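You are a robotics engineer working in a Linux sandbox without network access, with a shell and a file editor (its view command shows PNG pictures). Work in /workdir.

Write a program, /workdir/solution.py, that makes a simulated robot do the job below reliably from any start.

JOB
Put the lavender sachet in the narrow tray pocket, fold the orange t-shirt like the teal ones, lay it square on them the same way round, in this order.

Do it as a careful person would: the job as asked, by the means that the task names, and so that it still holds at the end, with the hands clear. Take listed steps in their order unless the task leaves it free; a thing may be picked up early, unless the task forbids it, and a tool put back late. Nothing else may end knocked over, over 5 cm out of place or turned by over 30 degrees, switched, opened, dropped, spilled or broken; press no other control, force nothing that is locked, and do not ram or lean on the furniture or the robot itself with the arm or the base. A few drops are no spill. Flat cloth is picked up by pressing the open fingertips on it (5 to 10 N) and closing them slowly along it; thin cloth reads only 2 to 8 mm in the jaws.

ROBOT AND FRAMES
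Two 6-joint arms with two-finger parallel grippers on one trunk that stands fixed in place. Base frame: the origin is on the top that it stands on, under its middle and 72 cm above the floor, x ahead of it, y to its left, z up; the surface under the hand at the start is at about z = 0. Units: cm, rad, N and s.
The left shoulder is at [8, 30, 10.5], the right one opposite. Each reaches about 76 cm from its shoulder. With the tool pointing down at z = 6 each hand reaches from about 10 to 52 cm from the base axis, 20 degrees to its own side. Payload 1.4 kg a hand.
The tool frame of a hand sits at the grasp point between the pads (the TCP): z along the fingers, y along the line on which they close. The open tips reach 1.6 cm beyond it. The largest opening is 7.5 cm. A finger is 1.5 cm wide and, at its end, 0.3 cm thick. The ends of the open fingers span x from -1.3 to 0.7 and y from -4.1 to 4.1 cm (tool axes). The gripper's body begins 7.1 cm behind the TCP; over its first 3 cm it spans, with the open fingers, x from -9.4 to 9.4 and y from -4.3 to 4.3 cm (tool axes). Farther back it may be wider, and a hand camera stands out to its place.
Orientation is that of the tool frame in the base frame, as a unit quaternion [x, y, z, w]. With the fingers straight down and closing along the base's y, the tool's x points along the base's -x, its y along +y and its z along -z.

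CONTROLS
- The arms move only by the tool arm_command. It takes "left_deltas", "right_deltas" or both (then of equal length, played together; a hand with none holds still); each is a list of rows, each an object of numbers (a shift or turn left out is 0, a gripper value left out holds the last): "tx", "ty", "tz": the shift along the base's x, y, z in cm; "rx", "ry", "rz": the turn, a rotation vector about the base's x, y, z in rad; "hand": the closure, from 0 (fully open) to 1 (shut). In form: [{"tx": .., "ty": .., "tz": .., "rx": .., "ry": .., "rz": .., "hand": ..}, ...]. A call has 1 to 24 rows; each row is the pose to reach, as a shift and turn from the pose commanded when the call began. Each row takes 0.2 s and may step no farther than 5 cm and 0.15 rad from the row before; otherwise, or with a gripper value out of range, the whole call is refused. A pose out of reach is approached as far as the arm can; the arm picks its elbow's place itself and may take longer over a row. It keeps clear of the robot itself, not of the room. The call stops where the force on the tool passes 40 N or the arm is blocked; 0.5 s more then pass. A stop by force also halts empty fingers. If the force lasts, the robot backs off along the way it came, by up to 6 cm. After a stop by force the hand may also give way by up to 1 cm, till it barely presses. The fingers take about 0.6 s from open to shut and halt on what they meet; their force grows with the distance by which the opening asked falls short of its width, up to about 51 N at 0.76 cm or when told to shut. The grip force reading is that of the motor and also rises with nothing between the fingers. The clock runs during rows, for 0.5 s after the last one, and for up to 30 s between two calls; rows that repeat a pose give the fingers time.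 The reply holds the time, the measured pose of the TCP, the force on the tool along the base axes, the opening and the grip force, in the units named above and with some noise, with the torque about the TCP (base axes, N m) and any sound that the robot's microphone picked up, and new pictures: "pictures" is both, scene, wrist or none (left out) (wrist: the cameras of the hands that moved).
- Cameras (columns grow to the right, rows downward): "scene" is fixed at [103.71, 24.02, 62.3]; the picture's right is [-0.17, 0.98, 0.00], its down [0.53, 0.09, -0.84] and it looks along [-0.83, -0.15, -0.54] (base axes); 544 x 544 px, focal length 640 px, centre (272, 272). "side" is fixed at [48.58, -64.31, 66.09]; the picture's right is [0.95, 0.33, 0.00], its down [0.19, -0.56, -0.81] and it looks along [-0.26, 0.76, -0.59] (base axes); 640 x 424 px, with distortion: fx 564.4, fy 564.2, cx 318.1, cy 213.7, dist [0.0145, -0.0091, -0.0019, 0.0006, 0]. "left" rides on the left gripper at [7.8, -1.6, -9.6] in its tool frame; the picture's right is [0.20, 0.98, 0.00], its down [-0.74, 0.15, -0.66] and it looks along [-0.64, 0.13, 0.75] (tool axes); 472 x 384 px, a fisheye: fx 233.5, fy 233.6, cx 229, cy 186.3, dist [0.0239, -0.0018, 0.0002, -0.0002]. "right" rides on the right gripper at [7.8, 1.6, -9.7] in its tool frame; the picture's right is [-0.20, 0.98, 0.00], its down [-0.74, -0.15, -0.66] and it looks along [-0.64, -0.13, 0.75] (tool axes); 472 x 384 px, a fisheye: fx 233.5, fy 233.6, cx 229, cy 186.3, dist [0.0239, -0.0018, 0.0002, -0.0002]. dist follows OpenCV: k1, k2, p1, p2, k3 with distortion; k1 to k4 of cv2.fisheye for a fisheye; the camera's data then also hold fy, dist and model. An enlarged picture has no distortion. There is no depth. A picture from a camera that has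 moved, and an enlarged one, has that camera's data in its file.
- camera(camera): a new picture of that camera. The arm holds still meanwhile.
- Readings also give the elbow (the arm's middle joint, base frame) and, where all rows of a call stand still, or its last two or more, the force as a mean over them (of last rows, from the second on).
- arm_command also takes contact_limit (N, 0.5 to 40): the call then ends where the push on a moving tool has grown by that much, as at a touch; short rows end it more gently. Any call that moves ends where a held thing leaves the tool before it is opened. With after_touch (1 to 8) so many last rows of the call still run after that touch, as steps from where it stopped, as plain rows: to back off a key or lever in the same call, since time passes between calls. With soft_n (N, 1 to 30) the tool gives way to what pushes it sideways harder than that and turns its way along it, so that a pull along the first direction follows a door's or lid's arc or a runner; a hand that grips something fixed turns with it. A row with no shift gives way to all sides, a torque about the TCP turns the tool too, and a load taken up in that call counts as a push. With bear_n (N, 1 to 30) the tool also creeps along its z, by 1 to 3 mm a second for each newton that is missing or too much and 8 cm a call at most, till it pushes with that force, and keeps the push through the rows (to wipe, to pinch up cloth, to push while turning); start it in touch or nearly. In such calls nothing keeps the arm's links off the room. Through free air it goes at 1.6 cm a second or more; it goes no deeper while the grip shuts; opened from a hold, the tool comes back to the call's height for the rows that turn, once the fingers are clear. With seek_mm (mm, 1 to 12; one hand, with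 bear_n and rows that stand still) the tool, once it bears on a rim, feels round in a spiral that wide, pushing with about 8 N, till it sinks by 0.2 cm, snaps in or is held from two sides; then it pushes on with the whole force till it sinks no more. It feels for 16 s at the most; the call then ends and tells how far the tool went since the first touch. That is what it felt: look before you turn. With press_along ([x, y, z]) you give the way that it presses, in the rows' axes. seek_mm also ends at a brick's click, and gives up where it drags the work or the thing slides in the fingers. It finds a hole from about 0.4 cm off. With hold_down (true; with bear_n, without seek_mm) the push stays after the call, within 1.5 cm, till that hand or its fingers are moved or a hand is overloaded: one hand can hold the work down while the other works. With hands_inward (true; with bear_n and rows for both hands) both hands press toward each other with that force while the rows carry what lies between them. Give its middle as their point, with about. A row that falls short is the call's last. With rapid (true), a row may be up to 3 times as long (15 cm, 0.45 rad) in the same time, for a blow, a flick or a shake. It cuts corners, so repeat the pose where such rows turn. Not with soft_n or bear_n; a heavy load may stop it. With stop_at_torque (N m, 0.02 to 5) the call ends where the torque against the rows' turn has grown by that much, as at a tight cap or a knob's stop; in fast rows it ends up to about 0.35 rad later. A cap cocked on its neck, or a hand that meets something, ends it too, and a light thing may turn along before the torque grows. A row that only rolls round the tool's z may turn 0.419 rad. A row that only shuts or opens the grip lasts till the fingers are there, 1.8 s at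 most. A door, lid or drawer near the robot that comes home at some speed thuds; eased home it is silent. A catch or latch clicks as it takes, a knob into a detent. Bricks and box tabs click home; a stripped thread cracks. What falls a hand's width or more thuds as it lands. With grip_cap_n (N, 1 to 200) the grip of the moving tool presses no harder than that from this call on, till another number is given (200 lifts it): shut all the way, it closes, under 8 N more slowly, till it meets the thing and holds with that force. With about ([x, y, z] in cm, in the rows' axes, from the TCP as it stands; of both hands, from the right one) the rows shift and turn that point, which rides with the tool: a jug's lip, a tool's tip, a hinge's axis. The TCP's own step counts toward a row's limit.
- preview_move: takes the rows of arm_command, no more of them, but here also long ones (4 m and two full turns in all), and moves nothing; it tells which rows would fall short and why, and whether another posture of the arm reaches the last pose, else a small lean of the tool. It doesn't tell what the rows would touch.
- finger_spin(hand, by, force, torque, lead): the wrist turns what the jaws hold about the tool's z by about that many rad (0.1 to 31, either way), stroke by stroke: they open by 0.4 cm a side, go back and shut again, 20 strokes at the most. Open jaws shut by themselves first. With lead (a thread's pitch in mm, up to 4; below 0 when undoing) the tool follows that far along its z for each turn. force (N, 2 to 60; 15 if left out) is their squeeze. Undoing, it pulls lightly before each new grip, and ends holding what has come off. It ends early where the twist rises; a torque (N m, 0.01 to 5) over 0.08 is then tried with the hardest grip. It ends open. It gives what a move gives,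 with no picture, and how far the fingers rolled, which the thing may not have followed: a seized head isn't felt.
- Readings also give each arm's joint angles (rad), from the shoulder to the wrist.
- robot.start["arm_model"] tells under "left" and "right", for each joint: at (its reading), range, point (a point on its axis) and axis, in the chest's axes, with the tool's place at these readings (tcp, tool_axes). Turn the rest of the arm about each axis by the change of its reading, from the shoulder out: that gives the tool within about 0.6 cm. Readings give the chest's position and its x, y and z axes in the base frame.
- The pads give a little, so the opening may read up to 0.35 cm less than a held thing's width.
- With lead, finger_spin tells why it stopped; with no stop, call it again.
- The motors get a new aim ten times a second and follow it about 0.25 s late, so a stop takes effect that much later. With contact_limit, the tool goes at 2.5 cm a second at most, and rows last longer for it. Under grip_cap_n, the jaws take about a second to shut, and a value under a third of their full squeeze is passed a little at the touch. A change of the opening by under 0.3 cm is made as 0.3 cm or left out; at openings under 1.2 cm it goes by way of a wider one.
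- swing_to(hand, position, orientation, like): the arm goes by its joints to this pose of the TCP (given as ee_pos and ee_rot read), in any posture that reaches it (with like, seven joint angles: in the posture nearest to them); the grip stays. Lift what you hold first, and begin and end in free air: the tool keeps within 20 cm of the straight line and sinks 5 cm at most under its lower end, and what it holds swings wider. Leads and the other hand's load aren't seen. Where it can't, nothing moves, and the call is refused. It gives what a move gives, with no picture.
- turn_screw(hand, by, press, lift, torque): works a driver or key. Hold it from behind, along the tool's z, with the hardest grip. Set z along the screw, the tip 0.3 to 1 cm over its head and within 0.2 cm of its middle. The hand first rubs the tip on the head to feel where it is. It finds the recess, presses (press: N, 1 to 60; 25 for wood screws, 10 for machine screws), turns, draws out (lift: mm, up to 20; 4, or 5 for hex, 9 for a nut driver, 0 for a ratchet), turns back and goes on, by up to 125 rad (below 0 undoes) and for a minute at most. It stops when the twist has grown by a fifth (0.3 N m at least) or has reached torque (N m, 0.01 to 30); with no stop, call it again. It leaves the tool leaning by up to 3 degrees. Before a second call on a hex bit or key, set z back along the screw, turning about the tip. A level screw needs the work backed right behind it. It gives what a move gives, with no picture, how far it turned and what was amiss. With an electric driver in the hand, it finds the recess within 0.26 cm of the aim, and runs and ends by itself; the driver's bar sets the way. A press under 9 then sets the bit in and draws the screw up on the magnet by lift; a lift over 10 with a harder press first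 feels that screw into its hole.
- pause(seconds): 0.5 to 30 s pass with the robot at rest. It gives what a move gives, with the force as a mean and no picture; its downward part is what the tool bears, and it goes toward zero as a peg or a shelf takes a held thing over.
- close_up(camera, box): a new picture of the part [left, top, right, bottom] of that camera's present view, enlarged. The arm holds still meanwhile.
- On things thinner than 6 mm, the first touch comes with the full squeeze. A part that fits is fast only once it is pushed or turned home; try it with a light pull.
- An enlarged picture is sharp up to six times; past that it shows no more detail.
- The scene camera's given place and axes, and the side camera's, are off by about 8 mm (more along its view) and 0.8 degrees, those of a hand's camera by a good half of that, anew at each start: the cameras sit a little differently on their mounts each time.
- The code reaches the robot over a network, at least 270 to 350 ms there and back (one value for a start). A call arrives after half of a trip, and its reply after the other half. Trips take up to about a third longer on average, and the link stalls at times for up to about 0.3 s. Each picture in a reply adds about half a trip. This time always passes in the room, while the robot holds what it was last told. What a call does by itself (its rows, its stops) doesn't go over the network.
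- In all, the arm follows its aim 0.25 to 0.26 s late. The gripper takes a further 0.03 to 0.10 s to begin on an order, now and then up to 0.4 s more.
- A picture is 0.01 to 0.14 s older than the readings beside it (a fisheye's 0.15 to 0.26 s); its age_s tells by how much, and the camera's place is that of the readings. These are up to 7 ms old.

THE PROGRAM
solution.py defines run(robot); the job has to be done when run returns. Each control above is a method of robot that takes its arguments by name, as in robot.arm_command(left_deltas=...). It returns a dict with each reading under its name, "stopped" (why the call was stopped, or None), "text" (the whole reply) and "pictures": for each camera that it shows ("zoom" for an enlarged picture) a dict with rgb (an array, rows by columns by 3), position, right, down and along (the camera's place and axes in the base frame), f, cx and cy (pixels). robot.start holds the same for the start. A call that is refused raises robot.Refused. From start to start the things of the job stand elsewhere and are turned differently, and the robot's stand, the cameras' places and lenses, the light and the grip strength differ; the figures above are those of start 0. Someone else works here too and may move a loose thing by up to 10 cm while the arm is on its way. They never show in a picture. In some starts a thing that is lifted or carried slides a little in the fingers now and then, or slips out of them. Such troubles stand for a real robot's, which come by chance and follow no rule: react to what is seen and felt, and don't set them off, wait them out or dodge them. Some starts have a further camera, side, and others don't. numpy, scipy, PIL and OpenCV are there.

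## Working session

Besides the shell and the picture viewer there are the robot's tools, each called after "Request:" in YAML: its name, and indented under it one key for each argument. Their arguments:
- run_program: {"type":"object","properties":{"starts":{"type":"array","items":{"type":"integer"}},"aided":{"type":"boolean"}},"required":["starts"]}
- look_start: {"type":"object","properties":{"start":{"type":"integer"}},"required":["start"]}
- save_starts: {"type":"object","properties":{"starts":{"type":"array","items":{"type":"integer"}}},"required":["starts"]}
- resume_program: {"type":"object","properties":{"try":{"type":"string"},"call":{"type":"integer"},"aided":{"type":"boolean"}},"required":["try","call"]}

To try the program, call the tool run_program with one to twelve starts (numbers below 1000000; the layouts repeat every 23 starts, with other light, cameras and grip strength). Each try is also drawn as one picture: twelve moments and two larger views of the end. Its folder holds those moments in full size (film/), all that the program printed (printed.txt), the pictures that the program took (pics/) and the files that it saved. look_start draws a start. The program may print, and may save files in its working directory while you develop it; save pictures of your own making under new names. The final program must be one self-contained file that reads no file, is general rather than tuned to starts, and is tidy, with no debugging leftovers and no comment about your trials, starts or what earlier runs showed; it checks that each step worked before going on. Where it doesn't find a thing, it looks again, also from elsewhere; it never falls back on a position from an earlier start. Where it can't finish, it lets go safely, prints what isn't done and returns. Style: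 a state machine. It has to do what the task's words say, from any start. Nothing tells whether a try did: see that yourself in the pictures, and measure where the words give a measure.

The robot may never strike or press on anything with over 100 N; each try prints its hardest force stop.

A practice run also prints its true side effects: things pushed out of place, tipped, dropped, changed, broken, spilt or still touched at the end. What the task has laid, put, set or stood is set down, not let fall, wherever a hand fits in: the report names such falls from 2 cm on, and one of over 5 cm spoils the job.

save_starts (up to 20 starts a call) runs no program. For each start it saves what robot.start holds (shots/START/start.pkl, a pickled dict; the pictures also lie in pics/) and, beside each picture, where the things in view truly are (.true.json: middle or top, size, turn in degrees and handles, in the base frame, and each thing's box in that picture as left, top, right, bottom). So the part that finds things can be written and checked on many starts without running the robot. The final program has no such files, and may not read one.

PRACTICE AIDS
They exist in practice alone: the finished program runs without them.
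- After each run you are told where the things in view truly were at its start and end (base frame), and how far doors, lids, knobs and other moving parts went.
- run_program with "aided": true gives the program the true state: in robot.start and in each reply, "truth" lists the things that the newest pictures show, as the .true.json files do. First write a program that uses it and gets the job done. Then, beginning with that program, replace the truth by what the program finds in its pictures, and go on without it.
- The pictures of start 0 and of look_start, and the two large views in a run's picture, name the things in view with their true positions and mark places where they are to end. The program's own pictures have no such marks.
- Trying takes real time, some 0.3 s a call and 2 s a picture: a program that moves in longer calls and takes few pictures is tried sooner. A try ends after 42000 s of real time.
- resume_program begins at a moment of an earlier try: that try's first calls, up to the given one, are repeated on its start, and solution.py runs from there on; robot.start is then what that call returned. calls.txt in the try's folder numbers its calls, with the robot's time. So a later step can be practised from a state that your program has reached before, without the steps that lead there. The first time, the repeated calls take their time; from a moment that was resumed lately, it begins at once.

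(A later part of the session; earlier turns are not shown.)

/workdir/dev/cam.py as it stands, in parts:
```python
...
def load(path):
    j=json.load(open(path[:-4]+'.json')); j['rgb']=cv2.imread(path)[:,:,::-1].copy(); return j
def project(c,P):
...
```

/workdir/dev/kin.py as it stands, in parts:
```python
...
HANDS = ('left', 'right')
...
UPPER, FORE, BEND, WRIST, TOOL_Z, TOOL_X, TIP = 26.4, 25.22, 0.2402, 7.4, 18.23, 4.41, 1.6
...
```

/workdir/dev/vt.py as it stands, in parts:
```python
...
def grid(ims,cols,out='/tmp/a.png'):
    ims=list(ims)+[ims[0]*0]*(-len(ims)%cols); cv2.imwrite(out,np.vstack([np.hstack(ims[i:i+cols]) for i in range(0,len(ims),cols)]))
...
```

```bash
cd /workdir && cat dev/e012.py
```

```text
def run(robot):
    try: job(robot)
    except Trouble as e: log('TROUBLE', e); print('trouble', str(e)[:80])
    except Exception as e:
        import traceback; log('CRASH', traceback.format_exc()); print('crash', str(e)[:80])

ORDER = [0, 1, 2, 3, 4, 5, 8, 10, 12, 14, 20, 15]
def job(robot):
    A = Arms(robot); v = ORDER.index(start_no())
    relay = (0, 9, 12)[v % 3]; first = ('sleeve', 'hem')[v % 2]; half, grab = (('collar', 'fold'), ('hem', 'fold'), ('collar', 'open'))[(v + v // 3) % 3]; f = 9.3
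    log('variant relay', relay, 'first', first, 'half', half, 'grab', grab)
    T = robot.start['truth']; get = lambda name, T=T: [t for t in T if t['name'] == name][0]
    tray = get('laundry tray'); po = get('narrow tray pocket')
    pile = max((t for t in T if 'teal' in t['name']), key=lambda t: t['centre'][2])
    pu = heading(math.radians(pile['yaw'] - 90)); pa = np.array([-pu[1], pu[0]]); pc = np.array(pile['centre'][:2])
    A.space.blocks = [(np.array(tray['centre'][:2]), pu, 33.6, 24, 2.4), (pc, pu, 22.9, 18.9, 4.8)]
    yc = float(np.clip(tray['centre'][1] - 12 - 23.5, -17, 3))
    def shirt(tag):
        if type(robot).__name__ == 'Mock': return robot.shirt(tag, yc, half)
        t = [t for t in A.last['truth'] if 'orange' in t['name']][0]; log('TRUTH', tag, A.last['time_s'], json.dumps(t)); return t
    def zoom(tag):
        s = shirt(tag); p = A.last['pictures']['scene']
        c = np.array(s['corners'] + s['own_corners']) - p['position']; zz = c @ p['along']
        u = p['cx'] + p['f'] * (c @ p['right']) / zz; w = p['cy'] + p['f'] * (c @ p['down']) / zz
        robot.close_up(camera='scene', box=[int(max(0, u.min() - 35)), int(max(0, w.min() - 35)), int(min(543, u.max() + 35)), int(min(543, w.max() + 35))])
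        return s
    def go(*steps, **k):
        try: A.move(*steps, **k)
        except Trouble as e:
            if 'left the tool' not in str(e): raise
            log('SLIP?'); 
            if not k.pop('pinching', False): raise
    L = lambda *a, **k: {'left': to(*a, **k)}
    def both(x, w, z, R=None, **k): return {h: to([x, yc + SIDE[h] * w / 2, z], tool(azimuth(h, [x, yc + SIDE[h] * w / 2])) if R is None else R[h], **k) for h in HANDS}
    def park(h): p = [27, yc + SIDE[h] * 24, 19]; return to(p, tool(azimuth(h, p) * 0.3))
    def pinch(spec, opening=4.0, bite=3.3, tilt=0.0, top=7, pictures=None):
        """spec: hand -> (edge point, inward direction)"""
        mid = {h: e + (bite - opening / 2) * n for h, (e, n) in spec.items()}
        R = {}
        for h in spec:
            o = OTHER[h]; other = None if o in spec and o not in R else spheres(o, *((at(mid[o], 0), R[o]) if o in spec else A.aim[o]))
            R[h] = A.space.grasp(h, mid[h], angle(spec[h][1]), tilt, other=other)
        for h in spec: log('pinch', h, np.round(mid[h], 1), 'closing', round(math.degrees(angle(spec[h][1]))), 'got', round(math.degrees(angle(R[h][:, 1]))), 'z', R[h][:, 2].round(2))
        go({h: to(at(mid[h], top), R[h], opening) for h in spec}, pictures='wrist')
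        for attempt in range(2):
            hands = [h for h in spec if attempt == 0 or A.width(h) < 0.08]
            if not hands: break
            if attempt: log('EMPTY', hands)
            keys = [(1.6, opening, 4)] * attempt + [(1.9 + (opening > 4.9) * 2, opening, 1), (-0.7, opening, 3), (-0.8, opening, 1), (-1.1 - 0.4 * attempt, 0, 5), (-0.9, 0, 2)]
            try: A.move(*[{h: to(at(mid[h], z), R[h], j, n) for h in hands} for z, j, n in keys], pictures=pictures)
            except Trouble as e:
                log('pinch stop', e); A.move({h: to(at(mid[h], -0.8), R[h], 0, 3) for h in hands})
        return mid, R
    def let_go(on, tag, wipe=2.5, jaws=2.8, look=True):
        ps = {h: A.aim[h][0] for h in on}; d = {h: at(on[h], 0) for h in on}
        ks = [{h: to(ps[h] + min(wipe, 1.0) * d[h] + [0, 0, 0.1], None, jaws, 3) for h in on}, {h: to(ps[h] + wipe * d[h] + [0, 0, 0.3], None, None, 2) for h in on}, {h: to(ps[h] + (wipe + 0.7) * d[h] + [0, 0, 7], None, None, 2) for h in on}]
        ks.append({h: park(h) for h in on})
        go(*ks, pictures='both')
        return zoom(tag) if look else shirt(tag)
    def arc(ends, height, endz, R, n=6, stride=3.0):
        st = {h: A.aim[h][0][:2] for h in ends}; R0 = {h: A.aim[h][1] for h in ends}; ks = []
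        for k in range(1, n + 1):
            t = k * math.pi / n
            ks.append({h: to(at(st[h] + (ends[h] - st[h]) * (1 - math.cos(t)) / 2, 0.2 + (endz - 0.2) * k / n + height * math.sin(t)), turn(turn_between(R0[h], R[h]) * k / n) @ R0[h]) for h in ends})
        go(*ks, stride=stride)
    # sachet
    sa = get('lavender sachet')
    for attempt in range(3):
        go(L(at(sa['centre'], 8.5), tool(math.radians(sa['yaw']) - math.pi), 7.5), pictures='both')
        sa = get('lavender sachet', A.last['truth']); xy = sa['centre'][:2]
        go(L(at(xy, 5.4), tool(math.radians(sa['yaw']) - math.pi)), L(at(xy, 0.6), rows=3), L()); go(L(jaws=0), grip_cap_n=12)
        if A.width('left') > 3: break
        go(L(at(xy, 9), None, 7.5), {'left': park('left')}, pictures='both'); sa = get('lavender sachet', A.last['truth'])
    go(L(at(xy, 6.4)), L(at(po['top'], 5.9), tool(math.radians(po['yaw']) - math.pi)), L(at(po['top'], 4.4), rows=2), L(at(po['top'], 1.3), rows=4), L())
    go(L(jaws=4.9), L(at(po['top'], 8.5), rows=3), {'left': park('left')}, grip_cap_n=200, pictures='scene')
    # sleeves
    s = shirt('start'); c = np.array(s['centre']); oc = np.array(s['own_corners']); d = unit(c[:2] - oc[2, :2])
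    go({'right': to([25, min(-30, yc - 33), 19], tool(-0.3))})
    mid, R = pinch({'left': (oc[2, :2], d)}, bite=3.5, top=11.5)
    go(L(at(mid['left'], 4.5), rows=2), L([32, yc + 10, 16.5], tool(-0.6)), L([33, yc + 15, 28.5], tool(-0.5)), pictures='scene')
    s = zoom('one'); c = np.array(s['centre']); oc = np.array(s['own_corners']); d = unit(c[:2] - oc[3, :2])
    mid, R = pinch({'right': (oc[3, :2], d)}, bite=3.4)
    go({'right': to(at(mid['right'], 4.5), rows=2)}, both(28, 34, 30.5), both(24, 41, 38.5), pictures='scene'); shirt('hang')
    go(both(30, 41, 27.5), both(43, 41, 12.5), both(55, 41, 2.0))
    s = let_go({h: np.zeros(2) for h in HANDS}, 'spread')
    # hem
    oc = np.array(s['own_corners']); hem = {'left': oc[1, :2], 'right': oc[0, :2]}
    a = unit(hem['left'] - hem['right']); u = np.array([a[1], -a[0]])
    n = {h: unit(0.5 * u - SIDE[h] * a) for h in HANDS}
    mid, R = pinch({h: (hem[h] + 0.7 * u, n[h]) for h in HANDS})
    w = 26.5; xh = max(16.0, 6 + math.sqrt(max(0, 14 ** 2 - max(0, yc - w / 2 + 30) ** 2)))
    Rend = {h: A.space.grasp(h, [xh, yc + SIDE[h] * w / 2], math.pi / 2 - SIDE[h] * 0.2, z=2) for h in HANDS}
    go({h: to(at(mid[h] + 2 * u, 5.5), rows=2) for h in HANDS}, both(42, w, 28.5), both(53, w, 45), both(54, w, 45, rows=2),
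       both(xh + 35, w, 38), both(xh + 18, w, 17.5), both(xh + 6, w, 5.5, Rend), both(xh, w, 1.4, Rend))
    s = let_go({h: np.zeros(2) for h in HANDS}, 'flat')
    def frame(s):
        oc = np.array(s['own_corners'])[:, :2]; m = (oc[0] + oc[1]) / 2; nk = np.array(s['neck'][:2]); u = unit(nk - m)
        return m, nk, u, np.array([-u[1], u[0]]), oc
    m, nk, u, a, oc = frame(s)
    if relay:
        n = {h: -unit(u + SIDE[h] * 0.42 * a) for h in HANDS}
        mid, R = pinch({h: (nk + SIDE[h] * relay * a - (4.0 + 0.5 * (relay - 12)) * u, n[h]) for h in HANDS}, opening=3.5, bite=2.8, tilt=0.45 if relay < 10 else 0.25)
        key = lambda back, z, **k: {h: to(at(mid[h] - back * u + SIDE[h] * 0.3 * a, z), R[h], **k) for h in HANDS}
        go(key(2, 4, rows=2), key(19, 24), key(19, 25, rows=3), pictures='scene'); shirt('shoulderhang')
        go(key(10, 13), key(3, 5), key(-0.5, 1.3), stride=3.5)
        s = let_go({h: u for h in HANDS}, 'relaid', wipe=1.0); m, nk, u, a, oc = frame(s)
    # side folds
    def side_fold(h, edge, lateral, bite, opening, endz, tag):
        inw = -SIDE[h] * a; mid, R = pinch({h: (edge, inw)}, opening=opening, bite=bite)
        end = mid[h] + inw * ((mid[h] - m) @ a * SIDE[h] - (2 * f - (lateral - bite)))
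        arc({h: end}, max(3.2, 0.36 * np.linalg.norm(end - mid[h])), endz, {h: lean(R[h], angle(-inw), 0.45)})
        return let_go({h: inw}, tag + h)
    for part in (first, 'hem' if first == 'sleeve' else 'sleeve'):
        for h in HANDS:
            oc = np.array(s['own_corners'])[:, :2]; sg = SIDE[h]
            if part == 'sleeve':
                tip = oc[2 if sg > 0 else 3]; t = sg * (tip - m) @ a; lat = t - 1.5 if t > 20.5 else max(t + 1.0, min(19.5, t + 3.3)); log('sleeve', h, 'tip', round(t, 1), 'edge', round(lat, 1))
                s = side_fold(h, nk - 13.5 * u + sg * lat * a, lat, 2.8, 3.6, 1.7, 'sleeve')
            else:
                c = oc[1 if sg > 0 else 0]; t = sg * (c - m) @ a; log('hem corner', h, round(t, 1))
                if t > f + 0.7: s = side_fold(h, c + 3.5 * u, 15.3, 2.5, 3.2, 1.2, 'hem')
    # half fold
    nk = np.array(s['neck'][:2]); g = 7.4; length = 42.0
    if half == 'collar': n = {h: -unit(u + SIDE[h] * 0.42 * a) for h in HANDS}; e = nk - 1.6 * u; bite = 4.0; end = nk - (length - (0.4 if grab == 'fold' else 2.6)) * u; way = -u
    else: n = {h: unit(u + SIDE[h] * 0.42 * a) for h in HANDS}; e = m - 0.5 * u; bite = 3.5; end = nk - (length - 33.3) * u; way = u
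    mid, R = pinch({h: (e + SIDE[h] * (g + (0.8 if half == 'collar' else -0.6)) * a, n[h]) for h in HANDS}, opening=bite + 0.8, bite=bite, tilt=0.5)
    ends = {h: mid[h] + u * ((end - mid[h]) @ u) for h in HANDS}
    arc(ends, 0.3 * np.linalg.norm(ends['left'] - mid['left']), 3.0, R, 8, 3.5)
    s = let_go({h: way for h in HANDS}, 'half')
    # transfer
    q = np.array(s['corners'])[:, :2]; log('packet lateral', np.round((q - m) @ a, 1), 'along', np.round((q - m) @ u, 1))
    if grab == 'fold': al = np.sort((q - m) @ -way)[2:]; e = m - way * (al.mean() + al.max()) / 2; inw = way; bite = 4.2
    else: e = m - 0.3 * u; inw = u; bite = 4.0
    n = {h: unit(u + SIDE[h] * 0.42 * a) * np.sign(inw @ u) for h in HANDS}
    mid, R = pinch({h: (e + SIDE[h] * (g - 0.6 * (inw @ u)) * a, n[h]) for h in HANDS}, opening=5.4, bite=bite, tilt=0.52, top=8, pictures='both')
    span = np.linalg.norm(mid['left'] - mid['right']); R2 = {h: turn([0, 0, angle(pu) - angle(u)]) @ R[h] for h in HANDS}
    centre = (mid['left'] + mid['right']) / 2; top = 4.8
    lay, hang = (pu, 19.5) if grab == 'fold' else (-pu, 16.5); land = pc - 11.5 * lay
    def over(p, z, axis, R, **k): return {h: to(at(p + SIDE[h] * span / 2 * axis, z), R[h], **k) for h in HANDS}
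    def on_pile(d, z, **k):
        p = land + d * lay
        while np.linalg.norm(p + span / 2 * pa - BASE['left']) < max(12.0, 5.8 + 0.33 * (top + z)): p = p + 0.25 * pu
        az = azimuth('left', p + span / 2 * pa); R2['left'] = tool(max(-0.9, az - 1.3), 0.4, -0.9) if az > 0.2 else R2['left']
        return over(p, top + z, pa, dict(R2), **k)
    up = centre + inw * (7 if grab == 'fold' else 14)
    go(over(centre + inw * 1.0, 5, a, R, rows=3), over((centre + 2 * up) / 3, 15, a, R), over(up, top + hang + 2.5, a, R), over((up + land) / 2 + (4 * pu if grab == 'fold' else 0), top + hang + 2.5, pa, R2), on_pile(-0.5, hang + 2), on_pile(-0.5, hang + 2, rows=4), stride=3.2, pictures='scene'); zoom('carry')
    go(on_pile(0, hang), on_pile(6.5, hang - 6.5), on_pile(hang - 4.5, 5.5), on_pile(hang - 0.3, 2.4), stride=2.2, pictures='scene')
    ps = {h: A.aim[h] for h in HANDS}; d = at(lay, 0)
    go({h: to(ps[h][0] + 1.0 * d + [0, 0, 0.3], None, 3.5, 3) for h in HANDS}, {h: to(ps[h][0] + 2 * d + [0, 0, 1.0], rows=2) for h in HANDS},
       {h: to(ps[h][0] + 1.5 * d + [0, 0, 6] + [0, SIDE[h] * 2, 0]) for h in HANDS}, {'left': to([24, pc[1] + 14, 22], tool(0.3)), 'right': to([30, pc[1] - 30, 20], tool(0.6))}, pictures='both')
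    s = zoom('end'); log('PILE', json.dumps([t for t in A.last['truth'] if 'teal' in t['name']]))
```

```bash
cd /workdir && cat dev/see.py dev/vt.py dev/mock1.py; cat sheet.py mont.py
```

```text
def project(picture, points):
    """Pixels of base-frame points; points behind the camera land outside the picture."""
    d = np.asarray(points, np.float32) - np.float32(picture['position'])
    x, y, z = (d @ np.float32(picture[axis]) for axis in ('right', 'down', 'along'))
    if picture.get('model') == 'fisheye':
        r, k = np.hypot(x, y), picture['dist']
        t = np.arctan2(r, z)
        scale = t * (1 + k[0] * t ** 2 + k[1] * t ** 4) / np.maximum(r, 1e-6)
    else:
        scale = 1 / np.maximum(z, 1e-3)
    return np.stack([picture['cx'] + picture['f'] * scale * x, picture['cy'] + picture['f'] * scale * y], -1)

def largest(mask):
    n, labels, stats, _ = cv2.connectedComponentsWithStats(mask.astype(np.uint8))
    return labels == 1 + stats[1:, cv2.CC_STAT_AREA].argmax() if n > 1 else np.zeros(mask.shape, bool)

def disc(radius): return cv2.getStructuringElement(cv2.MORPH_ELLIPSE, (2 * radius + 1,) * 2)
def opened(mask, radius): return cv2.morphologyEx(mask.astype(np.uint8), cv2.MORPH_OPEN, disc(radius)) > 0
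def grown(mask, radius): return cv2.dilate(mask.astype(np.uint8), disc(radius)) > 0

class View:
    """A picture redrawn on a level plane at height z, within `reach` of `centre`."""
    SCALE = 5
    def __init__(self, picture, centre, reach, z=0.3):
        self.picture, self.z, self.origin = picture, z, np.asarray(centre[:2], float) - reach
        n = int(2 * reach * self.SCALE)
        self.xy = self.origin + np.moveaxis(np.mgrid[:n, :n], 0, -1) / self.SCALE
        uv = project(picture, np.dstack([self.xy, np.full((n, n), z)])).astype(np.float32)
        h, w = picture['rgb'].shape[:2]
        self.seen = (uv > 1).all(-1) & (uv[..., 0] < w - 2) & (uv[..., 1] < h - 2)
        if picture.get('model') == 'fisheye':
            self.seen &= np.hypot(uv[..., 0] - picture['cx'], uv[..., 1] - picture['cy']) < 245
        smooth = cv2.GaussianBlur(np.ascontiguousarray(picture['rgb']).astype(np.float32) / 255, (0, 0), 0.7)
        self.rgb = cv2.remap(smooth, uv[..., 0], uv[..., 1], cv2.INTER_LINEAR)
        self.light, self.red, self.yellow = np.moveaxis(cv2.cvtColor(self.rgb, cv2.COLOR_RGB2Lab), -1, 0)
    def cloth(self, free):
        """Mask of the orange shirt; `free` tells which places are open table."""
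        table = free(self.xy)
        warm = self.seen & (self.yellow > 6) & (self.light > 20) & (self.red > -10)
        if (warm & table).sum() < 500: return np.zeros_like(warm)
        bright = np.percentile(self.light[warm & table], 70)
        tone = cv2.GaussianBlur(self.red + 0.15 * self.yellow, (0, 0), 0.8)
        values = tone[warm & table & (self.light > 0.65 * bright)]
        wood, orange = np.percentile(values, [12, 98])
        for _ in range(6):
            limit = wood + max(0.42 * (orange - wood), 5.5)
            if (values > limit).sum() < 100: return np.zeros_like(warm)
            wood, orange = np.median(values[values <= limit]), np.median(values[values > limit])
        self.contrast = (wood, orange)
        lit = self.light > np.where(table, 0.25, 0.72) * bright
        sure = opened(warm & lit & (tone > limit), 1)
        sure &= largest(grown(sure & table, 6)) | ~table
        # Glare makes cloth and wood the same colour; there the cloth's shadow line decides.
        glare = self.rgb[..., 0] > 0.955 * np.percentile(self.rgb[..., 0][warm], 99.8)
        doubtful = grown(sure, 2) | (warm & grown(glare, 2) & grown(sure, 18))
        markers = np.where(sure, 2, np.where(doubtful, 0, 1)).astype(np.int32)
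        cv2.watershed((self.rgb * 255).astype(np.uint8), markers)
        mask = cv2.morphologyEx((markers == 2).astype(np.uint8), cv2.MORPH_CLOSE, disc(2))
        return ndimage.binary_fill_holes(largest(opened(mask, 2)))
"""helpers for offline vision tests"""
import sys,glob,json,re
sys.path.insert(0,'/workdir/dev'); import cam
from feas import EDGE
exec(open('/workdir/dev/kin.py').read()); exec(open('/workdir/dev/see.py').read())
def things(n): return json.load(open(f'/workdir/shots/{n%23}/pics/000_scene.true.json'))['things']
def freefn(n):
    t=[x for x in things(n) if x['name']=='laundry tray'][0]; c=np.array(t['centre'][:2]); u=heading(math.radians(t['yaw']-90)); a=np.array([-u[1],u[0]])
    return lambda xy:(xy[...,0]>9)&(xy[...,0]<EDGE[n%23]-1.5)&((xy-c)@a<-13)&(xy[...,1]>c[1]-85)
def pic(f):
    c=cam.load(f)
    for k in('position','right','down','along'): c[k]=np.array(c[k])
    return c
def draw(v,mask=None,pts=(),text='',size=None):
    im=(np.clip(v.rgb,0,1)*255).astype(np.uint8)[:,:,::-1].copy(); im[~v.seen]//=3
    if mask is not None: cv2.drawContours(im,cv2.findContours(mask.astype(np.uint8),cv2.RETR_LIST,cv2.CHAIN_APPROX_NONE)[0],-1,(255,0,0),1)
    for p,col in pts:
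        q=((np.asarray(p)[:2]-v.origin)*v.SCALE).round().astype(int); cv2.circle(im,(int(q[1]),int(q[0])),3,col,-1)
    im=im[::-1,::-1].copy()
    if size: im=cv2.resize(im,(size,size),interpolation=cv2.INTER_AREA)
    cv2.putText(im,text,(2,11),0,.4,(0,0,0),3); cv2.putText(im,text,(2,11),0,.4,(255,255,255),1); return im
def grid(ims,cols,out='/tmp/a.png'):
    ims=list(ims)+[ims[0]*0]*(-len(ims)%cols); cv2.imwrite(out,np.vstack([np.hstack(ims[i:i+cols]) for i in range(0,len(ims),cols)]))
def tip(c,h):
    """fingertip from a wrist picture's camera data"""
    s=SIDE[h]; C=np.array([[.2*s,.98,0],[-.74,.15*s,-.66],[-.64,.13*s,.75]]); R=np.array([c['right'],c['down'],c['along']]).T@C
    return c['position']+R@[-7.8,1.6*s,11.25],R
def truths(d): return {l.split()[1]:json.loads(l[l.index('{'):]) for l in open(d+'/log.txt') if l.startswith('TRUTH')}
ORDER=[0,1,2,3,4,5,8,10,12,14,20,15]
"""Kinematic stand-in: checks row limits, reach and clearance; shirt truth is scripted."""
import sys,pickle,json,os,time,numpy as np
from scipy.spatial.transform import Rotation as Rot
sys.path[:0]=['/workdir']
import solution as S
class Mock:
    class Refused(Exception): pass
    def __init__(s,n):
        s.start=pickle.load(open(f'/workdir/shots/{n}/start.pkl','rb')); s.start['truth']=json.load(open(f'/workdir/shots/{n}/pics/000_scene.true.json'))['things']
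        s.t=0; s.cmd={h:(np.array(s.start[h+'_ee_pos']),Rot.from_quat(s.start[h+'_ee_rot'])) for h in S.HANDS}; s.tag=''; s.notes={}; s.q={}
    def arm_command(s,pictures=None,**k):
        r={'stopped':None,'text':'','pictures':s.start['pictures'],'truth':s.start['truth']}; old=dict(s.cmd); n=max(len(k.get(h+'_deltas',[])) for h in old); assert n<=24
        for i in range(n):
            tips={}
            for h in old:
                if h+'_deltas' in k:
                    w=k[h+'_deltas'][i]; p=old[h][0]+[w['tx'],w['ty'],w['tz']]; R=Rot.from_rotvec([w['rx'],w['ry'],w['rz']])*old[h][1]
                    assert np.linalg.norm(p-s.cmd[h][0])<=5 and (R*s.cmd[h][1].inv()).magnitude()<=.15; s.cmd[h]=(p,R)
                M=s.cmd[h][1].as_matrix(); tips[h]=(s.cmd[h][0]+1.6*M[:,2],M); q,ok=S.joints(h,*tips[h])
                if not ok: s.notes[s.tag+' reach '+h[0]]=tips[h][0].round(0).tolist()
                if h in s.q and abs(q-s.q[h]).max()>.45: s.notes[s.tag+' jump '+h[0]]=round(abs(q-s.q[h]).max(),2)
                s.q[h]=q
            g=S.gap_between_arms(tips['left'],tips['right'])
            if g<1.5: s.notes[s.tag+' gap']=min(round(float(g),1),s.notes.get(s.tag+' gap',9))
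        for h in old: r.update({h+'_ee_pos':s.cmd[h][0].round(2).tolist(),h+'_ee_rot':s.cmd[h][1].as_quat(),h+'_force':[0,0,0],h+'_grip_width':4.0})
        s.t+=n*.2+.9; r['time_s']=s.t; return r
    def close_up(s,**k): s.t+=.55
    def shirt(s,tag,yc,half):
        s.tag=tag; t=dict([t for t in s.start['truth'] if 'orange' in t['name']][0]); x=max(16.0,6+np.sqrt(max(0,14**2-max(0,yc+16.75)**2)))-1.5
        if tag=='one': t.update(own_corners=[[0,0,0]]*3+[[25,yc-2,0]],centre=[33,yc+8,5])
        elif tag=='spread': t.update(own_corners=[[30,yc-15,0],[30,yc+15,0],[50,20,0],[50,-20,0]])
        elif tag!='start':
            x0,L=(x,42) if tag!='half' else (x-5,22.5) if half=='collar' else (x+19.3,23)
            t.update(own_corners=[[x,yc-15.5,0],[x,yc+15.5,0],[x+31,yc+22,0],[x+31,yc-22,0]],neck=[x+42,yc,0],corners=[[x0,yc-9,0],[x0,yc+9,0],[x0+L,yc+9,0],[x0+L,yc-9,0]])
        return t
if __name__=='__main__':
    os.chdir('/tmp')
    for n in ([int(a) for a in sys.argv[1:]] or S.ORDER):
        S.start_no=lambda:n; m=Mock(n); t=time.time(); S.run(m); print(n,'sim',round(m.t),'cpu',round(time.time()-t,1),m.tag,m.notes)
import sys,glob,json,numpy as np,cv2
# sheet.py out cell kind run starts... : one row per start
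out,cell,kind,run=sys.argv[1],int(sys.argv[2]),sys.argv[3],sys.argv[4]
rows=[]
for n in sys.argv[5:]:
    fs=sorted(glob.glob(f'runs/{run}_start{n}/pics/*_{kind}.png')); ims=[]
    for f in fs:
        im=cv2.imread(f); s=min(cell/im.shape[1],cell*.8/im.shape[0]); im=cv2.resize(im,None,fx=s,fy=s,interpolation=cv2.INTER_AREA)
        c=np.zeros((int(cell*.8)+1,cell,3),np.uint8); c[:im.shape[0],:im.shape[1]]=im[:c.shape[0],:cell]
        cv2.putText(c,n+':'+f.split('/')[-1][:3],(2,12),0,.45,(0,0,0),3); cv2.putText(c,n+':'+f.split('/')[-1][:3],(2,12),0,.45,(255,255,255),1); ims.append(c)
    rows.append(ims)
m=max(map(len,rows)); z=np.zeros((int(cell*.8)+1,cell,3),np.uint8)
cv2.imwrite(out,np.vstack([np.hstack(r+[z]*(m-len(r))) for r in rows]))
#!/usr/bin/env python3
"""mont.py out cols size files... : montage"""
import sys,cv2,numpy as np,os
def mont(files,cols,size,out,labels=None):
    ims=[]
    for k,f in enumerate(files):
        im=cv2.imread(f) if isinstance(f,str) else f
        s=size/max(im.shape[:2]); im=cv2.resize(im,None,fx=s,fy=s,interpolation=cv2.INTER_AREA if s<1 else cv2.INTER_CUBIC)
        lab=labels[k] if labels else (os.path.basename(f)[:-4] if isinstance(f,str) else '')
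        cv2.putText(im,lab,(3,14),0,0.5,(0,0,0),3);cv2.putText(im,lab,(3,14),0,0.5,(255,255,255),1)
        ims.append(im)
    h=max(i.shape[0] for i in ims); w=max(i.shape[1] for i in ims)
    rows=(len(ims)+cols-1)//cols
    M=np.zeros((rows*h,cols*w,3),np.uint8)
    for k,i in enumerate(ims):
        r,c=divmod(k,cols); M[r*h:r*h+i.shape[0],c*w:c*w+i.shape[1]]=i
    cv2.imwrite(out,M)
if __name__=='__main__':
    mont(sys.argv[4:],int(sys.argv[2]),int(sys.argv[3]),sys.argv[1])
```

```bash
cd /workdir && python3 sheet.py /tmp/a.png 170 zoom 013 0 1 2 3 4 5 8 10 12 14 20 15; ls runs/013_start5/pics | head -100; python3 -c "
import cv2; print(cv2.imread('/tmp/a.png').shape)"
```

```text
000_left.json
000_left.png
000_right.json
000_right.png
000_scene.json
000_scene.png
000_side.json
000_side.png
001_left.json
001_left.png
001_scene.json
001_scene.png
006_scene.json
006_scene.png
008_left.json
008_left.png
011_scene.json
011_scene.png
012_zoom.json
012_zoom.png
013_right.json
013_right.png
016_scene.json
016_scene.png
018_left.json
018_left.png
018_right.json
018_right.png
018_scene.json
018_scene.png
019_zoom.json
019_zoom.png
020_left.json
020_left.png
020_right.json
020_right.png
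027_left.json
027_left.png
027_right.json
027_right.png
027_scene.json
027_scene.png
028_zoom.json
028_zoom.png
029_left.json
029_left.png
029_right.json
029_right.png
032_scene.json
032_scene.png
034_left.json
034_left.png
034_right.json
034_right.png
034_scene.json
034_scene.png
035_zoom.json
035_zoom.png
036_left.json
036_left.png
040_left.json
040_left.png
040_scene.json
040_scene.png
041_zoom.json
041_zoom.png
042_right.json
042_right.png
046_right.json
046_right.png
046_scene.json
046_scene.png
047_zoom.json
047_zoom.png
048_left.json
048_left.png
052_left.json
052_left.png
052_scene.json
052_scene.png
053_zoom.json
053_zoom.png
054_right.json
054_right.png
058_right.json
058_right.png
058_scene.json
058_scene.png
059_zoom.json
059_zoom.png
060_left.json
060_left.png
060_right.json
060_right.png
064_left.json
064_left.png
064_right.json
064_right.png
064_scene.json
064_scene.png
(1644, 1870, 3)
```

View /tmp/a.png

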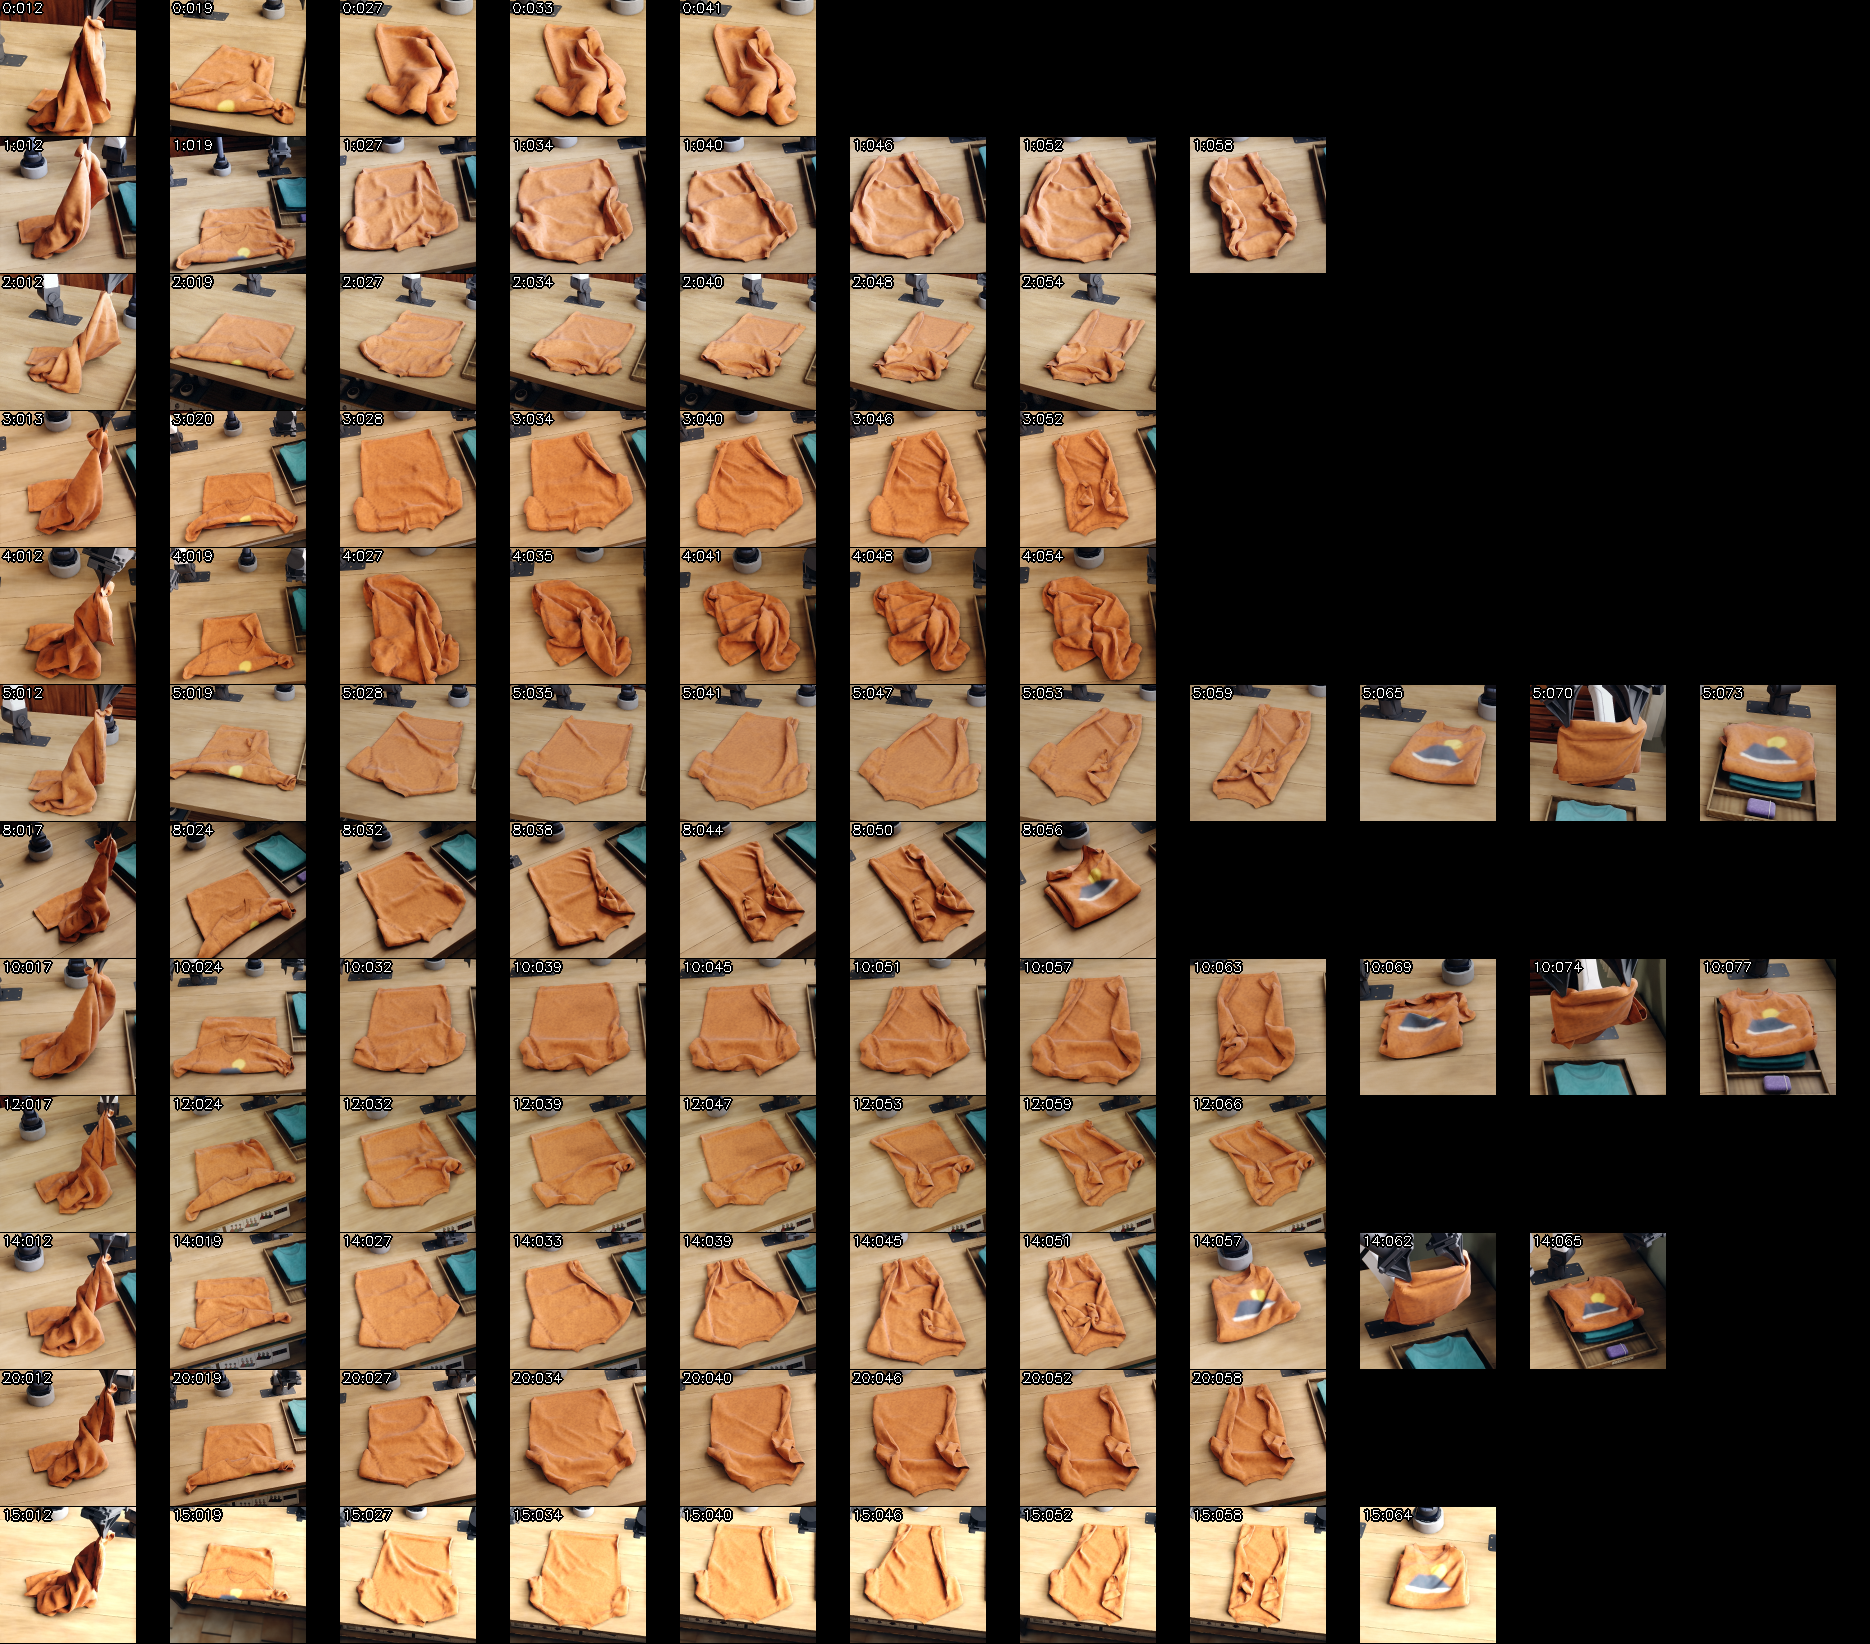

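View /workdir/start0/pics/000_scene.png

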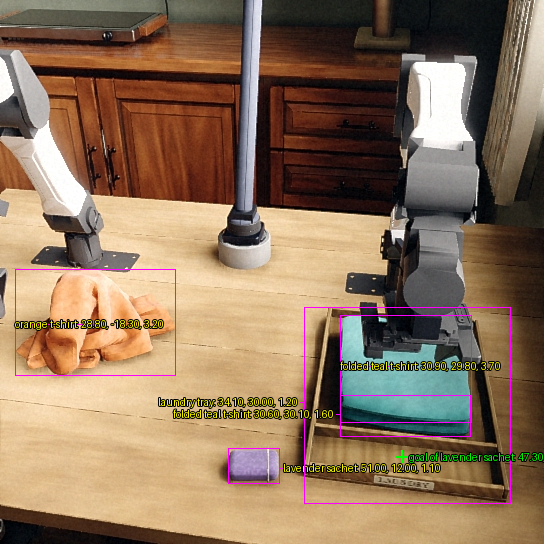

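```bash
cd /workdir && cat dev/cam.py | head -30; cat > /tmp/t1.py <<'E'
exec(open('/workdir/dev/vt.py').read())
import pickle
ims=[]
for n in range(0,12):
    s=pickle.load(open(f'/workdir/shots/{n}/start.pkl','rb'))
    for h in HANDS:
        c=s['pictures'][h]
        for k in('position','right','down','along'): c[k]=np.array(c[k])
        R=Rot.from_quat(s[h+'_ee_rot']).as_matrix(); p=np.array(s[h+'_ee_pos'])+TIP*R[:,2]
        im=c['rgb'][:,:,::-1].copy()
        for sg in(-1,1):
            for x in(-1.3,.7):
                for y in (3.75,4.1):
                    q=project(c,p+R@[x,sg*y,0]); cv2.circle(im,(int(q[0]),int(q[1])),1,(0,0,255),-1)
        ims.append(im[130:384,40:440])
    print(n,{k:(np.round(v,3) if k!='rgb' else v.shape) for k,v in c.items() if k in('f','fy','cx','cy','dist','rgb')}, np.round(R.T@(c['position']-p),2))
grid(ims,4)
E
python3 /tmp/t1.py
```

```text
import json,numpy as np,cv2
def load(path):
    j=json.load(open(path[:-4]+'.json')); j['rgb']=cv2.imread(path)[:,:,::-1].copy(); return j
def project(c,P):
    d=np.asarray(P,float)-c['position']; x,y,z=d@np.array(c['right']),d@np.array(c['down']),d@np.array(c['along'])
    k=c.get('dist'); fy=c.get('fy',c['f'])
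    if k is not None and len(k)==4:
        r=np.hypot(x,y); t=np.arctan2(r,z); s=t*(1+k[0]*t**2+k[1]*t**4+k[2]*t**6+k[3]*t**8)/np.maximum(r,1e-9); x,y=x*s,y*s
    else:
        x,y=x/z,y/z
        if k is not None:
            r2=x*x+y*y; s=1+k[0]*r2+k[1]*r2**2+k[4]*r2**3; x,y=x*s+2*k[2]*x*y+k[3]*(r2+2*x*x),y*s+k[2]*(r2+2*y*y)+2*k[3]*x*y
    return np.stack([c['cx']+c['f']*x,c['cy']+fy*y],-1)
def top(c,x0,x1,y0,y1,res=10,z=0.3):
    """top view: up = +x, left = +y"""
    X,Y=np.meshgrid(np.arange(x1,x0,-1/res),np.arange(y1,y0,-1/res),indexing='ij')
    uv=project(c,np.stack([X,Y,np.full_like(X,z)],-1)).astype(np.float32)
    return cv2.remap(c['rgb'],uv[...,0],uv[...,1],cv2.INTER_LINEAR)
0 {'f': np.float64(233.5), 'cx': np.float64(229.0), 'cy': np.float64(186.3), 'fy': np.float64(233.6), 'dist': array([ 0.024, -0.002,  0.   , -0.   ]), 'rgb': (384, 472, 3)} [  7.81   1.58 -11.16]
1 {'f': np.float64(233.5), 'cx': np.float64(229.0), 'cy': np.float64(186.3), 'fy': np.float64(233.6), 'dist': array([ 0.024, -0.002,  0.   , -0.   ]), 'rgb': (384, 472, 3)} [  7.53   1.58 -10.82]
2 {'f': np.float64(233.5), 'cx': np.float64(229.0), 'cy': np.float64(186.3), 'fy': np.float64(233.6), 'dist': array([ 0.024, -0.002,  0.   , -0.   ]), 'rgb': (384, 472, 3)} [  7.83   1.59 -11.11]
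3 {'f': np.float64(233.5), 'cx': np.float64(229.0), 'cy': np.float64(186.3), 'fy': np.float64(233.6), 'dist': array([ 0.024, -0.002,  0.   , -0.   ]), 'rgb': (384, 472, 3)} [  7.82   1.67 -11.16]
4 {'f': np.float64(233.5), 'cx': np.float64(229.0), 'cy': np.float64(186.3), 'fy': np.float64(233.6), 'dist': array([ 0.024, -0.002,  0.   , -0.   ]), 'rgb': (384, 472, 3)} [  7.8    1.59 -11.17]
5 {'f': np.float64(233.5), 'cx': np.float64(229.0), 'cy': np.float64(186.3), 'fy': np.float64(233.6), 'dist': array([ 0.024, -0.002,  0.   , -0.   ]), 'rgb': (384, 472, 3)} [  7.8    1.59 -11.1 ]
6 {'f': np.float64(233.5), 'cx': np.float64(229.0), 'cy': np.float64(186.3), 'fy': np.float64(233.6), 'dist': array([ 0.024, -0.002,  0.   , -0.   ]), 'rgb': (384, 472, 3)} [  7.82   1.64 -11.14]
7 {'f': np.float64(233.5), 'cx': np.float64(229.0), 'cy': np.float64(186.3), 'fy': np.float64(233.6), 'dist': array([ 0.024, -0.002,  0.   , -0.   ]), 'rgb': (384, 472, 3)} [  7.82   1.64 -11.16]
8 {'f': np.float64(233.5), 'cx': np.float64(229.0), 'cy': np.float64(186.3), 'fy': np.float64(233.6), 'dist': array([ 0.024, -0.002,  0.   , -0.   ]), 'rgb': (384, 472, 3)} [  7.82   1.66 -11.15]
9 {'f': np.float64(233.5), 'cx': np.float64(229.0), 'cy': np.float64(186.3), 'fy': np.float64(233.6), 'dist': array([ 0.024, -0.002,  0.   , -0.   ]), 'rgb': (384, 472, 3)} [  7.8    1.62 -11.17]
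10 {'f': np.float64(233.5), 'cx': np.float64(229.0), 'cy': np.float64(186.3), 'fy': np.float64(233.6), 'dist': array([ 0.024, -0.002,  0.   , -0.   ]), 'rgb': (384, 472, 3)} [  7.81   1.62 -11.09]
11 {'f': np.float64(233.5), 'cx': np.float64(229.0), 'cy': np.float64(186.3), 'fy': np.float64(233.6), 'dist': array([ 0.024, -0.002,  0.   , -0.   ]), 'rgb': (384, 472, 3)} [  7.8    1.63 -11.13]
```

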